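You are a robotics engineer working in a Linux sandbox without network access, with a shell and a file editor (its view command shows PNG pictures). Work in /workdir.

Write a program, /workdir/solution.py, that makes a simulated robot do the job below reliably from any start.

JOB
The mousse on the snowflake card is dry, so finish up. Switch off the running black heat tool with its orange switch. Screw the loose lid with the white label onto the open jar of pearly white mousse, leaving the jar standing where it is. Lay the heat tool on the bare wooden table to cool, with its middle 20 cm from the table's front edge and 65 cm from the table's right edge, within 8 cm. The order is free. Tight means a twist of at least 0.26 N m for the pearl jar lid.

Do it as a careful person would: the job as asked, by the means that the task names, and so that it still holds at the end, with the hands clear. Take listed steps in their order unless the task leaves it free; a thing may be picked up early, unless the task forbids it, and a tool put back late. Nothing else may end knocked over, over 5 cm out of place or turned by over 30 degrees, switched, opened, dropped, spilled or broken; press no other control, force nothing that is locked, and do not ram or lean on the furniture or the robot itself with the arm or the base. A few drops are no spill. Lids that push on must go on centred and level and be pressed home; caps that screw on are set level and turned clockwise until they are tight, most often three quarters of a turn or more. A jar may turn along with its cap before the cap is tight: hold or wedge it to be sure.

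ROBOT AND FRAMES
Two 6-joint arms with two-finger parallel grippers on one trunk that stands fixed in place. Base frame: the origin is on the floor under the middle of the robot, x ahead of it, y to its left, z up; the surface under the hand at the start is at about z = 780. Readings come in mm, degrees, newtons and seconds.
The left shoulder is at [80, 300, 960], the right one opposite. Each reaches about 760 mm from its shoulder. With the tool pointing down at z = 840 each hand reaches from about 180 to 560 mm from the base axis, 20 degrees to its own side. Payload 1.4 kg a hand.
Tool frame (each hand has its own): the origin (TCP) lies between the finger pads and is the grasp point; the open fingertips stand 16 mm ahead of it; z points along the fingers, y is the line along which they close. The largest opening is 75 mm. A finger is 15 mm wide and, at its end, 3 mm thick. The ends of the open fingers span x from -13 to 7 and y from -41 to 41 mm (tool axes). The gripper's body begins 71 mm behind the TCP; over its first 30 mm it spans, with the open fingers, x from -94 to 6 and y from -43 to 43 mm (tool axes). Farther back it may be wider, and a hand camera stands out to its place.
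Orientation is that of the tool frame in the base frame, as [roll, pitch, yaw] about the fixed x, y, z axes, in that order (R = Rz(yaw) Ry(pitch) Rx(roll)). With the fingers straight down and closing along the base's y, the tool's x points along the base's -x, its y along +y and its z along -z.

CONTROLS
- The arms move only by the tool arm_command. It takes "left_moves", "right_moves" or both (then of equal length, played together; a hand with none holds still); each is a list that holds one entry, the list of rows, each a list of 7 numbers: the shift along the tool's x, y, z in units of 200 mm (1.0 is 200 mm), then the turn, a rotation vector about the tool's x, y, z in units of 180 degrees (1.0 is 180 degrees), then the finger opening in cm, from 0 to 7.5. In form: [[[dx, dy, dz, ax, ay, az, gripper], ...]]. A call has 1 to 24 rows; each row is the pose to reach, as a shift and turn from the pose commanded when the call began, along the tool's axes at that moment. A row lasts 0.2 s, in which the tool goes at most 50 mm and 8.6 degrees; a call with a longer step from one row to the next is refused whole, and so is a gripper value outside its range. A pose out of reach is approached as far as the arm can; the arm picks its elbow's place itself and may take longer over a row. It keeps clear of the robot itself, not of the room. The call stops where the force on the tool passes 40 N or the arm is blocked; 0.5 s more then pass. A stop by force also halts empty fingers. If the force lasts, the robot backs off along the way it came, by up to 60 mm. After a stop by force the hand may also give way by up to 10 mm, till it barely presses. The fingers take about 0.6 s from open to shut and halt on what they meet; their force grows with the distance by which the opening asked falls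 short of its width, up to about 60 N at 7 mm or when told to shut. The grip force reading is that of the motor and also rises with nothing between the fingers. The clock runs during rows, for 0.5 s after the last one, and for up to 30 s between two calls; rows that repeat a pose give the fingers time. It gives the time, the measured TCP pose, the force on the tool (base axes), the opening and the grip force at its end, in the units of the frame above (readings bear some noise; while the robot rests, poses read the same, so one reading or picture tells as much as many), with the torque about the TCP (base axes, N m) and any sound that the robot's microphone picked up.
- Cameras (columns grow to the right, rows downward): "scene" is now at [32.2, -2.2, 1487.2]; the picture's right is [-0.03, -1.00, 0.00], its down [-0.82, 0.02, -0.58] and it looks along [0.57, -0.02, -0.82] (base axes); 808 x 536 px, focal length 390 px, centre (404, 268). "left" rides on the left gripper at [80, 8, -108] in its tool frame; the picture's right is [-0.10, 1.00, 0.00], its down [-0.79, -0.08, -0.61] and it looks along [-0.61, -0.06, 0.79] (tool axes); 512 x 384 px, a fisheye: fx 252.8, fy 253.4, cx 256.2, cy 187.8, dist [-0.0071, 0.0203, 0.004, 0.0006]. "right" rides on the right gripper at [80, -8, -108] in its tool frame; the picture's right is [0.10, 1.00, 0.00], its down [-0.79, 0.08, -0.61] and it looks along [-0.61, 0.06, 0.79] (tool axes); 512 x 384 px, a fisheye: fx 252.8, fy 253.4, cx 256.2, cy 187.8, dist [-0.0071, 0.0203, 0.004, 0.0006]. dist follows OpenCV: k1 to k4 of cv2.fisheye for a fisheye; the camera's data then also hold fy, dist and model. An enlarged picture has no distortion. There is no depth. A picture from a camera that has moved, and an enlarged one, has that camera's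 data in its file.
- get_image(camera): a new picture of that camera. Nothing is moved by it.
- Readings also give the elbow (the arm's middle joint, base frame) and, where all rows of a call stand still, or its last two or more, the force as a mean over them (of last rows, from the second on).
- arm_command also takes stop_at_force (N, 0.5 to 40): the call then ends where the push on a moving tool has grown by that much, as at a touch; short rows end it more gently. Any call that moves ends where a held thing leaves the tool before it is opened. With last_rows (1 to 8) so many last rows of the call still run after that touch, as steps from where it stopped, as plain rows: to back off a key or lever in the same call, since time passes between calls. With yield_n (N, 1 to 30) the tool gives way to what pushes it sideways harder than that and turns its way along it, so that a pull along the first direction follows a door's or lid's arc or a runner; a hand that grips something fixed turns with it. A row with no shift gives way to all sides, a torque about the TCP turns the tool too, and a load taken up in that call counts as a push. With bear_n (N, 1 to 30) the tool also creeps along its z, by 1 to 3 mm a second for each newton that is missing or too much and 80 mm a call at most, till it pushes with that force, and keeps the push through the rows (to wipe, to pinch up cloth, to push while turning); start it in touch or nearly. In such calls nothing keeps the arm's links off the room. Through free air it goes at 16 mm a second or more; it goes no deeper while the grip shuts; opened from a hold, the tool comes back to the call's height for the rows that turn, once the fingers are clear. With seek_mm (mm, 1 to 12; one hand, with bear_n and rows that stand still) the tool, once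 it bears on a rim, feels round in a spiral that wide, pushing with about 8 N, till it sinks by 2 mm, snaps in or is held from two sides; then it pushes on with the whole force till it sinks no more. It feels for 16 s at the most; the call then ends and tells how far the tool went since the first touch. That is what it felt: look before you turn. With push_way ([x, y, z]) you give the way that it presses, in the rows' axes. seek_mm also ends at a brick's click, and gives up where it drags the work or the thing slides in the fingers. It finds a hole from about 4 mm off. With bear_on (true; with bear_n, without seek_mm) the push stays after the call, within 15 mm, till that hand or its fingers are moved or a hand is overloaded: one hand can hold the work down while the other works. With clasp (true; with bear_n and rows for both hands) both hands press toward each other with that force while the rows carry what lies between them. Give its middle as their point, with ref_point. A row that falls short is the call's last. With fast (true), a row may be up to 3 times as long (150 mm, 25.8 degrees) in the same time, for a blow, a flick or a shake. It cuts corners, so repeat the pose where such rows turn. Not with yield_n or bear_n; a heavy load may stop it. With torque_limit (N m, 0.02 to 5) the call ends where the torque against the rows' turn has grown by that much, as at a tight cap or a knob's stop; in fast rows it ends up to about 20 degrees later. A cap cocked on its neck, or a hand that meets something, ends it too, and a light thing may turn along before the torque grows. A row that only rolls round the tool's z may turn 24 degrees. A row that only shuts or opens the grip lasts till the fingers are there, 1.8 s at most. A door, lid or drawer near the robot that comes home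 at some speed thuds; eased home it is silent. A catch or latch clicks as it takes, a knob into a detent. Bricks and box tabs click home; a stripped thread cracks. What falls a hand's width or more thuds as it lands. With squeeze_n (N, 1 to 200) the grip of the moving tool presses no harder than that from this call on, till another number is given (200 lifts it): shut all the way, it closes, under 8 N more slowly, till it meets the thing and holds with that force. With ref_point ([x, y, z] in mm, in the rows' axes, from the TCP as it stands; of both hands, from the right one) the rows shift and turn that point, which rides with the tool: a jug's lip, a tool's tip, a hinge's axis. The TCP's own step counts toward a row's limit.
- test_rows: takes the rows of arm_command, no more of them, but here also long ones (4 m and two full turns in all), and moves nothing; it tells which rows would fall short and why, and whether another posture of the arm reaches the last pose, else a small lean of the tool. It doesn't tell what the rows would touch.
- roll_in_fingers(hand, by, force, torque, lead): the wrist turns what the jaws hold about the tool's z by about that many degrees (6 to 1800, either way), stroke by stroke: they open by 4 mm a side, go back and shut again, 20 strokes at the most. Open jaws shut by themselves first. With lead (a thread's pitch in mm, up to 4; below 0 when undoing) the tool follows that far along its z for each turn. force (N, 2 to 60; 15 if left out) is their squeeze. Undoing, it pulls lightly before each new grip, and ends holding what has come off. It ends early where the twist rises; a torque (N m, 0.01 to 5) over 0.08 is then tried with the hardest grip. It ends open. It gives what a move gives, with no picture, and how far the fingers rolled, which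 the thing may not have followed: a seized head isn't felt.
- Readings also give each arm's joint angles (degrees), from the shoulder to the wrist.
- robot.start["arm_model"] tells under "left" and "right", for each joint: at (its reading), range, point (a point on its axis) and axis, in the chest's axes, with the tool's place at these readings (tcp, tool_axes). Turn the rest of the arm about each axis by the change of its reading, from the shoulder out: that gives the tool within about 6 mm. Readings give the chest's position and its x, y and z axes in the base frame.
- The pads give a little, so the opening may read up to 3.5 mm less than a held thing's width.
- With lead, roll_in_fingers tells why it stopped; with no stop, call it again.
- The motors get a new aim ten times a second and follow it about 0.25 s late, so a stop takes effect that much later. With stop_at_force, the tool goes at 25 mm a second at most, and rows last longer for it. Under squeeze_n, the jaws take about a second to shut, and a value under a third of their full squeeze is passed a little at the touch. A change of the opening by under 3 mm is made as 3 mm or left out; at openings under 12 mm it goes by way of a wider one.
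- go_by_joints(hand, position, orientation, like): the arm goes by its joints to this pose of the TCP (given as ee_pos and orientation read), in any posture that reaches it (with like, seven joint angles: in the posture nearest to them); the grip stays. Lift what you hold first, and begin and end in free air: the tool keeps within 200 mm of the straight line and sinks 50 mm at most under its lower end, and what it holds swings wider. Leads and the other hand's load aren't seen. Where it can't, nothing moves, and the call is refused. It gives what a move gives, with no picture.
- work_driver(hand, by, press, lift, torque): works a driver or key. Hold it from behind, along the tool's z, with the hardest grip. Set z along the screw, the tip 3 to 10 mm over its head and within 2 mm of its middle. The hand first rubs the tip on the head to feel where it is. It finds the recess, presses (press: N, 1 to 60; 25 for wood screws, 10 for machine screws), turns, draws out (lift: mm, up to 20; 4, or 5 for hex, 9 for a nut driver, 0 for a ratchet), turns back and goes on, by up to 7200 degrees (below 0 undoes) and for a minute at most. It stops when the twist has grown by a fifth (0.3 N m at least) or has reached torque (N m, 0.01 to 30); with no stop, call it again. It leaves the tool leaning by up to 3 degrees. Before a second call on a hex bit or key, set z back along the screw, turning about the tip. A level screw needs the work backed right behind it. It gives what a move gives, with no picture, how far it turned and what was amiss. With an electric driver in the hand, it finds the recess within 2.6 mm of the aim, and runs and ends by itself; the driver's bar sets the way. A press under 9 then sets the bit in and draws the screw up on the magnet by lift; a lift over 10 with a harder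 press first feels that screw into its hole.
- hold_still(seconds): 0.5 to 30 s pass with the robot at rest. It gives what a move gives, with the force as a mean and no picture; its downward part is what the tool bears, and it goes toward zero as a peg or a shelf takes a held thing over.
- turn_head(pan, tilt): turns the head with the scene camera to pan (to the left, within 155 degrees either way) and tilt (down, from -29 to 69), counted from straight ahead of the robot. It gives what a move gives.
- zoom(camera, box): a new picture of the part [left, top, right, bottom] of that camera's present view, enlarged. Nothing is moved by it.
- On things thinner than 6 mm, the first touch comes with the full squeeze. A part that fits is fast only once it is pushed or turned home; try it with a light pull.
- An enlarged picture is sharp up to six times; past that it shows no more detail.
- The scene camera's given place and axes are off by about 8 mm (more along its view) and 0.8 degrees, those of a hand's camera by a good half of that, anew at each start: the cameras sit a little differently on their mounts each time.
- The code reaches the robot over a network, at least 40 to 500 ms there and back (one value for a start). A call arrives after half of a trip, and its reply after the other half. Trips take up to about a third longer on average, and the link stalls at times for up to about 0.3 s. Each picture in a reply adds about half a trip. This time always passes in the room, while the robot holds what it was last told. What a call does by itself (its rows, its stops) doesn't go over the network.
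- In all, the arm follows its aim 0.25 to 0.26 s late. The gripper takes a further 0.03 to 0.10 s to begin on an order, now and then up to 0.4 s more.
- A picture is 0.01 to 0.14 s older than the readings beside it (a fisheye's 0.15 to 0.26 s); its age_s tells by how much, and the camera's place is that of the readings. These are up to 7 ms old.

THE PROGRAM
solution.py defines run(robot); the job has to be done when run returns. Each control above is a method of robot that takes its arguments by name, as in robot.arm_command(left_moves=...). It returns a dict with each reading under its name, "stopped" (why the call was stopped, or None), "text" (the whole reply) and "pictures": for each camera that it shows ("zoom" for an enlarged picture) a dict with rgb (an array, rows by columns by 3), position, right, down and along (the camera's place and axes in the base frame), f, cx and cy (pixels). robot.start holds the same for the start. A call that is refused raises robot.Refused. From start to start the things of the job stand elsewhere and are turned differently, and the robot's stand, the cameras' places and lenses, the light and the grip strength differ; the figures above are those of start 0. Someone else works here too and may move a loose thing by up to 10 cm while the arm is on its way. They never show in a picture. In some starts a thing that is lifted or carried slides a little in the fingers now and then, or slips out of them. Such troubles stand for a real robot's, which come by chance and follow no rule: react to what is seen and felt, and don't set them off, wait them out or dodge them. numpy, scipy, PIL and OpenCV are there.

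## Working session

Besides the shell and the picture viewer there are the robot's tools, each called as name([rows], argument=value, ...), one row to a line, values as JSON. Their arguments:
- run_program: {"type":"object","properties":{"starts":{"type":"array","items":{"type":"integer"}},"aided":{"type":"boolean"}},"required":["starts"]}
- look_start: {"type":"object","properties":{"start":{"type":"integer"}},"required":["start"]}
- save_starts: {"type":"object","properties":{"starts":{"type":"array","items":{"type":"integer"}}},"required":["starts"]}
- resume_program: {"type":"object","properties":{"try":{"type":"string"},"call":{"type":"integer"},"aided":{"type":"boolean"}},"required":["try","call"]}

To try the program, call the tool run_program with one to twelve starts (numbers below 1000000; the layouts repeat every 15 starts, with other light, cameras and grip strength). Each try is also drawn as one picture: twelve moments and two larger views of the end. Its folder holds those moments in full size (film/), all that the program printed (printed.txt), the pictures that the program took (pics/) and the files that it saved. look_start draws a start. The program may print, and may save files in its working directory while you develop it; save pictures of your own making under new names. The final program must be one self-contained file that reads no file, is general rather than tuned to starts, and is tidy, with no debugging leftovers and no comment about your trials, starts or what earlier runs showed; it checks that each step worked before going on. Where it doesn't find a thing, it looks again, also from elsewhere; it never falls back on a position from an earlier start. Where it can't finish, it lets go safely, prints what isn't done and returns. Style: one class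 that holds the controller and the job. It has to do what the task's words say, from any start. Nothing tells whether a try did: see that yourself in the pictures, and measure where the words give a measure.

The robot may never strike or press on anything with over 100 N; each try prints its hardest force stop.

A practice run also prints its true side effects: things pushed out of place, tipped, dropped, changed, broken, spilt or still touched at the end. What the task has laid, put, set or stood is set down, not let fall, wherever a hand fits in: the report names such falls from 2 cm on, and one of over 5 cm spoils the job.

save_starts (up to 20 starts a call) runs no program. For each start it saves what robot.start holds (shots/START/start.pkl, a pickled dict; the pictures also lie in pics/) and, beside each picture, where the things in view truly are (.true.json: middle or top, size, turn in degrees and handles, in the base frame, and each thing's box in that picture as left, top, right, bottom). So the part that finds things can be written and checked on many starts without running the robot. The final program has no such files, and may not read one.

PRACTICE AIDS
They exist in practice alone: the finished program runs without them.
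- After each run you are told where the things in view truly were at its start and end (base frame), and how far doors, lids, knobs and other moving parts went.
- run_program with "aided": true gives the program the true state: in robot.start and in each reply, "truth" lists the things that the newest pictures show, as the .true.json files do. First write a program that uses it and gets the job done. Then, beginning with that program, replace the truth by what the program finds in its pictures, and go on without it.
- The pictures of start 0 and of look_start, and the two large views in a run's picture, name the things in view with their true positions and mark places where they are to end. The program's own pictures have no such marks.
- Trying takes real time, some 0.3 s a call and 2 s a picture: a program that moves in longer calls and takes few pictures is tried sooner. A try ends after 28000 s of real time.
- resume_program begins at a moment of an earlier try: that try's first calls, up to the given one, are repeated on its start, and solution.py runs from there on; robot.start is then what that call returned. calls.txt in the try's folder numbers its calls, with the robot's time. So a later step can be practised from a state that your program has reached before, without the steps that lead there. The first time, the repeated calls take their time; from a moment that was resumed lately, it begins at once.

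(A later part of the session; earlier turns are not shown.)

```bash
cd /workdir && sed -n 830,1210p solution.py
```

```text
    # ---------------------------------------------------------------- the lid

    def spot_lid(self):
        height = TABLE_Z + (JAR_HEIGHT + 5 if self.seated else LID_HEIGHT)

        def recognise(pic, place):
            lid = find_label(pic, place, least=0.6)
            return None if lid is None else Lid(on_plane(pic, project(pic, lid.top), place), Z)

        return self.spot("the lid", lambda pic: disc_candidates(pic, height, whiteness, 26, 33), 75, recognise)

    def spot_jar(self, lid):
        def candidates(pic):
            places = disc_candidates(pic, TABLE_Z + JAR_HEIGHT, greyness, 28, 46)
            return [place for place in places if np.linalg.norm(place - lid.top) > 50]

        def recognise(pic, place):
            rim = find_rim(pic, place)
            return None if rim is None else on_plane(pic, project(pic, rim), place)

        return self.spot("the open jar", candidates, 75, recognise)

    def lies_on_jar(self, lid):
        return self.jar is not None and np.linalg.norm((lid.top - self.jar)[:2]) < 55

    @staticmethod
    def lid_pose(lid, grasp, beyond, above):
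        """The hand's pose whose pads stand so far beyond and above the middle of the lid's label.

        A grasp is the hand's yaw and lean.
        """
        level = tilting(Z, lid.up)
        R = level @ pointing(*grasp)
        return lid.top + level @ turn(Z, grasp[0]) @ [beyond, 0, above] - R @ PAD, R

    def reaches_lid(self, hand, lid, grasp, elbow):
        return all(self.reaches(hand, *self.lid_pose(lid, grasp, *where), elbow) for where in ((0, -5), (22, 35)))

    def choose_grasp(self, lid):
        """The hand that carries the lid and its grasp: the fingers clear of the jar, the elbow well bent."""
        fingers = np.array([[beyond, side, 0] for beyond in (-8, 20, 46) for side in (-42, 42)])
        grasps = []
        for hand, angle, lean in itertools.product(self.chain, range(-90, 91, 15), (LID_LEAN, 18, 26)):
            if all(self.reaches_lid(hand, Lid(top, Z), (self.azimuth(hand, top) + angle, lean), 42)
                   for top in (lid.top, self.jar)):
                yaw = self.azimuth(hand, lid.top) + angle
                gap = np.linalg.norm((lid.top + fingers @ turn(Z, yaw).T - self.jar)[:, :2], axis=1).min()
                crowding = 0 if self.lies_on_jar(lid) else max(JAR_RADIUS + 25 - gap, 0) ** 2
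                stretch = np.linalg.norm((self.jar + lid.top) / 2 - self.chain[hand]["point"][0])
                grasps.append((crowding + stretch + abs(angle) + 10 * lean, hand, (yaw, lean)))
        if not grasps:
            raise Unfinished("no hand reaches both the lid and the jar")
        return min(grasps)[1:]

    def in_hand(self, hand, lid):
        """A lid in the tool's frame."""
        p, R = self.pose(hand)
        return Lid((lid.top - p) @ R, lid.up @ R)

    def in_base(self, hand, held):
        p, R = self.pose(hand)
        return Lid(p + R @ held.top, R @ held.up)

    def look_at_lid(self, hand, lid):
        for radius in (58, 190):
            found = find_label(self.close_up(hand, lid.top, radius), *lid)
            if found is not None:
                return found
        raise Mishap("the hand's camera doesn't show the lid")

    def grasp_lid(self, hand, lid, grasp):
        """The lid is barely narrower than the open fingers: go down past its middle, slide back to it and shut.

        Gives the lid as it lay, and as it is held.
        """
        for above, within in ((22, 3.0), (-4.5, 1.5)):
            for _ in range(3):
                self.settle(hand, *self.lid_pose(lid, grasp, 22, above), within=within, pace=10)
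                before, lid = lid, self.look_at_lid(hand, lid)
                shift = np.linalg.norm(lid.top - before.top)
                if shift > 8 * within:
                    raise Mishap("the lid has moved")
                if shift < 1.5 * within:
                    break
        self.settle(hand, *self.lid_pose(lid, grasp, 0, -4.5), within=1.5, pace=4)
        if abs(self.set_grip(hand, 0, squeeze_n=SQUEEZE) - 2 * LID_RADIUS + 1.5) > 3:
            raise Mishap("the fingers missed the lid")
        return lid, self.in_hand(hand, self.look_at_lid(hand, lid))

    def release_lid(self, hand, held):
        """Open the fingers, slide them off the lid and raise them; gives where the lid is left."""
        lid, (p, R) = self.in_base(hand, held), self.pose(hand)
        away = unit(np.cross(R[:, 1], lid.up))
        self.set_grip(hand, OPEN)
        self.move(hand, p + 16 * away + 4 * lid.up, R, pace=5)
        self.move(hand, p + 22 * away + 30 * lid.up, R, pace=10)
        return lid

    def look_at_mouth(self, hand, held, level, offset):
        """Find the held lid and the jar's mouth in one picture.

        Gives how the lid is held, and its underside's offset from the mouth (expected as given) or None.
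        """
        lid, frame = self.in_base(hand, held), tilting(Z, level)
        rim = lid.top - frame @ (offset + LID_HEIGHT * Z)
        pic = self.close_up(hand, (lid.top + rim) / 2, 48 + np.linalg.norm(lid.top - rim) / 2)
        lid, rim = find_label(pic, *lid), find_rim(pic, rim, level)
        if lid is None or not self.holds(hand):
            raise Mishap("the lid has slipped")
        return self.in_hand(hand, lid), None if rim is None else (lid.top - rim) @ frame - LID_HEIGHT * Z

    @staticmethod
    def carrying(held, level, grasp, seat, beyond, above, tilt=HOOK_TILT):
        """The hand's pose that holds the lid so far beyond and above its seat, with its near edge low by tilt."""
        R = pointing(*grasp)
        R = turn(R[:, 1], -tilt) @ tilting(R @ held.up, level) @ R
        return seat + turn(Z, grasp[0]) @ [beyond, 0, above] - R @ held.top, R

    def find_seat(self, hand, held, level, grasp, seat):
        """Look from over the jar for the seat: the middle of the label when the lid lies on the jar's rim.

        Gives how the lid is held and the seat, both anew.
        """
        near, far = (20, 58), (36, 76)
        where = near
        for _ in range(5):
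            self.settle(hand, *self.carrying(held, level, grasp, seat, *where), within=4, pace=12)
            held, offset = self.look_at_mouth(hand, held, level, self.in_base(hand, held).top - seat)
            if offset is None and where == far:
                break
            if offset is not None:
                before, seat = seat, self.in_base(hand, held).top - offset
                if where == near and np.linalg.norm(seat - before) < 6:
                    return held, seat
            where = far if offset is None else near
        raise Mishap("the hand's camera doesn't show the jar's mouth")

    def press_lid(self, hand, held, angle, pushes, level=None):
        """Turn the lid clockwise from where it is while bearing down on it; gives the torque against the turn.

        The readings err mostly at the wrist, so the push is aimed plumb through the lid's axis at that height.
        """
        lid = self.in_base(hand, held)
        level = lid.up if level is None else level
        R = tilting(lid.up, level) @ self.pose(hand)[1]
        turns = [(a / 360 * THREAD_PITCH, turn(level, -a) @ R) for a in np.linspace(0, angle, len(pushes) + 1)[1:]]
        self.bear(hand, [(lid.top - sunk * level - turned @ held.top, turned) for sunk, turned in turns],
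                  -np.outer(pushes, Z), held.top + WRIST * held.up)
        return self.torque(hand) @ self.in_base(hand, held).up

    def hook_lid(self, hand, held, level, grasp, seat, sweep):
        """Feel for the rim short of the seat with the lid's near edge low, move on, level the lid and turn it in.

        The low edge meets the jar's neck and centres it in the lid. True if the lid has sunk over the neck.
        """
        def pose(*where):
            return self.carrying(held, level, grasp, seat, *where)

        def height():
            return (self.in_base(hand, held).top - seat)[2]

        short = -sweep - 6
        self.move(hand, *pose(short, 24), pace=12)
        self.settle(hand, *pose(short, 11), within=1.5, pace=5)
        self.move(hand, *pose(short, -5), pace=3)
        self.bear(hand, [pose(short, height())], [-3 * level], held.top)
        rim = height()
        self.relax(hand)
        if -9 < rim < 3.5:
            self.follow(hand, [pose(beyond, rim + 1) for beyond in np.linspace(short, sweep, 9)[1:]])
            self.follow(hand, [pose(sweep + 2 * s, rim + 1 - 7 * s, HOOK_TILT * (1 - s)) for s in np.arange(1, 7) / 6])
            self.press_lid(hand, held, 0, [4, 8], level)
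            if height() > rim - 13:
                self.seated = True  # Till the open mouth is seen again, the lid may have caught.
                with contextlib.suppress(Mishap):  # A lid that snaps down stops the call.
                    self.press_lid(hand, held, 20, [14] * 4, level)
                self.press_lid(hand, held, 0, [13])
                sunk = rim - height()
                self.press_lid(hand, held, 0, [9, 4, 0])
                if 2 < sunk < 14:
                    return True
            self.relax(hand)
        self.move(hand, self.pose(hand)[0] + 22 * Z, pace=8)
        return False

    def set_lid_on(self, spotted):
        """Carry the lid low to the jar and start it on the thread; where that fails, set it down again."""
        hand, grasp = self.choose_grasp(spotted)
        self.calibrate(hand)
        self.move(hand, *self.lid_pose(spotted, grasp, 22, 70))
        lid, held = self.grasp_lid(hand, self.look_at_lid(hand, spotted), grasp)
        swung = self.azimuth(hand, self.jar) - self.azimuth(hand, lid.top)
        level, seat = Z, self.jar + LID_HEIGHT * Z
        if angle_between(lid.up, Z) < 7 and not self.lies_on_jar(lid):
            level = turn(Z, swung) @ lid.up
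            seat += lid.top - spotted.top if np.linalg.norm(lid.top - spotted.top) < 22 else 0
        (p, R), grasp = self.pose(hand), (grasp[0] + swung, grasp[1])
        retreat = np.r_[p[:2], seat[2] + 22], R
        self.settle(hand, *retreat, within=5, pace=8)
        try:
            held, seat = self.find_seat(hand, held, level, grasp, seat)
            for sweep in (5, 9, 12):
                if self.hook_lid(hand, held, level, grasp, seat, sweep):
                    break
                held, seat = self.find_seat(hand, held, level, grasp, seat)
                self.seated = False
            else:
                raise Mishap("the lid doesn't go over the jar's neck")
        except Mishap:
            if self.holds(hand):
                retreat = self.carrying(held, level, grasp, seat, 0, 22, 0) if self.seated else retreat
                self.relax(hand)
                self.move(hand, np.r_[self.pose(hand)[0][:2], retreat[0][2]], pace=8)
                self.move(hand, *retreat, pace=12)
            raise
        self.release_lid(hand, held)
        self.park(hand)

    def stroke_yaws(self, hand, lid):
        """The longest run of yaws, in the order of turning, at which a hand can take the lid and bear down on it."""
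        azimuth, runs = self.azimuth(hand, lid.top), [[]]
        nearer = Lid(lid.top - 12 * X, lid.up)

        def aim(yaw, above, push):
            q = self.inverse(hand, *self.lid_pose(nearer, (yaw, LID_LEAN), 0, above), self.chain[hand]["at"])[0]
            return self.strained(hand, q, -push * lid.up, np.zeros(3))

        for yaw in azimuth + np.arange(STROKE, -STROKE - 1, -15):
            path = [aim(azimuth, 20, 0)] + [aim(yaw, -12, push) for push in np.linspace(0, LID_PUSH + 5, 5)]
            if self.reaches_lid(hand, lid, (yaw, LID_LEAN), 20) and self.allows(hand, path):
                runs[-1].append(yaw)
            else:
                runs.append([])
        return max(runs, key=len)

    def yaw_off_reach(self, hand, lid):
        """How far a hand is turned from the heading along which its arm reaches for the lid."""
        return (heading(-self.pose(hand)[1][:, 0]) - self.azimuth(hand, lid.top) + 180) % 360 - 180

    def swing(self, hand, lid, yaw):
        """Turn the open hand above the lid, the way round that its last joint allows."""
        start = self.azimuth(hand, lid.top) + self.yaw_off_reach(hand, lid)
        yaws = np.linspace(start, yaw, int(abs(yaw - start) / 7) + 2)
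        poses = [self.lid_pose(lid, (angle, LID_LEAN), 22, 28) for angle in yaws]
        self.move(hand, *poses[0])
        self.follow(hand, poses[1:])

    def twists(self):
        """The torques felt against the lid's turn, beyond that of the freely running thread."""
        return np.array(self.torques) - np.median(self.torques[:10] or [0.0])

    def tightness(self):
        """The greatest twist that was kept up over four steps."""
        return np.convolve(np.r_[0.0, self.twists()], np.ones(4) / 4).max()

    def sealing_steps(self):
        return np.sum(self.twists() > SEAL_TWIST)

    def lid_needs_turning(self):
        """False once the lid is tight with a reserve, and where the jar only turns along or the thread never ends."""
        reserve = 0.045 * (1 - self.sealing_steps() / 28)
        return self.tightness() < TIGHT + reserve and reserve > 0 and len(self.torques) < 70

    def turn_lid(self, hand, held):
        """One stroke, in short steps once the seal is felt. The push keeps the jar from turning along.

        The stroke ends early where the jar begins to wander or the hand to tip.
        """
        push, twist, last_step = LID_PUSH - 3, 0.0, self.sealing_steps() + 10
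        for pushes in (np.linspace(8, push, 5), [push]):
            self.press_lid(hand, held, 0, pushes)
        first = lid = self.in_base(hand, held)
        while self.lid_needs_turning() and self.sealing_steps() < last_step:
            (p, R), angle = self.pose(hand), 15 if twist < SEAL_TWIST else 5
            astray = np.linalg.norm((lid.top - first.top)[:2]) > 5 or angle_between(lid.up, first.up) > 3
            if astray or self.yaw_off_reach(hand, lid) < -STROKE or not self.reaches(hand, p, turn(Z, -angle) @ R, 20):
                break
            push = min(push + 0.7 * (LID_PUSH - self.force(hand)[2]), LID_PUSH + 10)
            try:
                self.torques.append(self.press_lid(hand, held, angle, [push] * 3))
            except Cramped:
                break
            lid, twist = self.in_base(hand, held), self.twists()[-1]
        self.press_lid(hand, held, -8 * max(twist, 0), np.linspace(push, 0, 6)[1:])

    def screw_lid(self, lid):
        """Turn the lid stroke by stroke till it is tight, with the hand that has the most room for it.

        The push is truest with the hand in line with its arm, so the last strokes begin near there.
        """
        def room(side):
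            stretch = np.linalg.norm(lid.top - self.chain[side]["point"][0])
            return min(len(self.stroke_yaws(side, lid)), 8) - stretch / 40

        hand, last_yaws = max(self.chain, key=room), itertools.cycle((15, -15, 45))
        self.calibrate(hand)
        self.move(hand, *self.lid_pose(lid, (self.azimuth(hand, lid.top), LID_LEAN), 22, 50))
        for _ in range(12):
            lid = self.look_at_lid(hand, lid)
            if lid.top[2] < TABLE_Z + LID_HEIGHT + 11:
                self.seated, self.jar = False, None
                raise Mishap("the lid lies on the table")
            if angle_between(lid.up, Z) > 12:
                self.seated = False
                raise Mishap("the lid lies askew")
            yaws = np.array(self.stroke_yaws(hand, lid))
            if len(yaws) == 0:
                raise Unfinished("no hand has room to turn the lid")
            wanted = self.azimuth(hand, lid.top) + (next(last_yaws) if self.tightness() > SEAL_TWIST else STROKE)
            yaw = min(max(wanted, yaws[-1] + 30), yaws[0])
            self.swing(hand, lid, yaw)
            held = self.grasp_lid(hand, lid, (yaw, LID_LEAN))[1]
            self.turn_lid(hand, held)
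            lid = self.release_lid(hand, held)
            if not self.lid_needs_turning():
                self.seated = self.tightness() > SEAL_TWIST
                break
        self.swing(hand, lid, self.azimuth(hand, lid.top))
        self.park(hand)

    def close_jar(self):
        """One go at closing the jar; True if the lid was felt to be tight and is seen on the jar."""
        lid = self.spot_lid()
        if not self.seated:
            if not self.lies_on_jar(lid):
                self.jar = self.spot_jar(lid)
            self.torques = []
            self.set_lid_on(lid)
        elif self.lid_needs_turning():
            self.jar = np.r_[lid.top[:2], TABLE_Z + JAR_HEIGHT]
            self.screw_lid(lid)
        elif self.tightness() < TIGHT:
            raise Unfinished("the jar turns along before the lid is tight")
        else:
            return True
        return False

    # ---------------------------------------------------------------- the job

    def clear_hands(self):
        for hand in self.chain:
            for _ in range(3):
                try:
                    self.let_go(hand)
                    break
                except (Mishap, self.robot.Refused) as trouble:
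                    print(f"While clearing the {hand} hand: {trouble}")

    def attempt(self, step):
        """Repeat a step till it is seen to be done; False if that can't be reached."""
        for _ in range(8):
            try:
                if step():
                    return True
            except (Mishap, Unfinished, self.robot.Refused) as trouble:
                print(f"Trouble: {trouble}")
                self.clear_hands()
                if isinstance(trouble, Unfinished):
                    break
        return False

    def run(self):
        """The switch is within easy reach only once the tool is laid. A second round checks that all still holds."""
        steps = {"laying the heat tool in its place": self.lay_heat_tool,
                 "switching the heat tool off": self.switch_off,
                 "screwing the lid on tight": self.close_jar}
        self.clear_hands()
        for _ in range(2):
            undone = [name for name, step in steps.items() if not self.attempt(step)]
        print("Not done: " + "; ".join(undone) if undone else "The job is done.")


def run(robot):
    CraftJob(robot).run()
```

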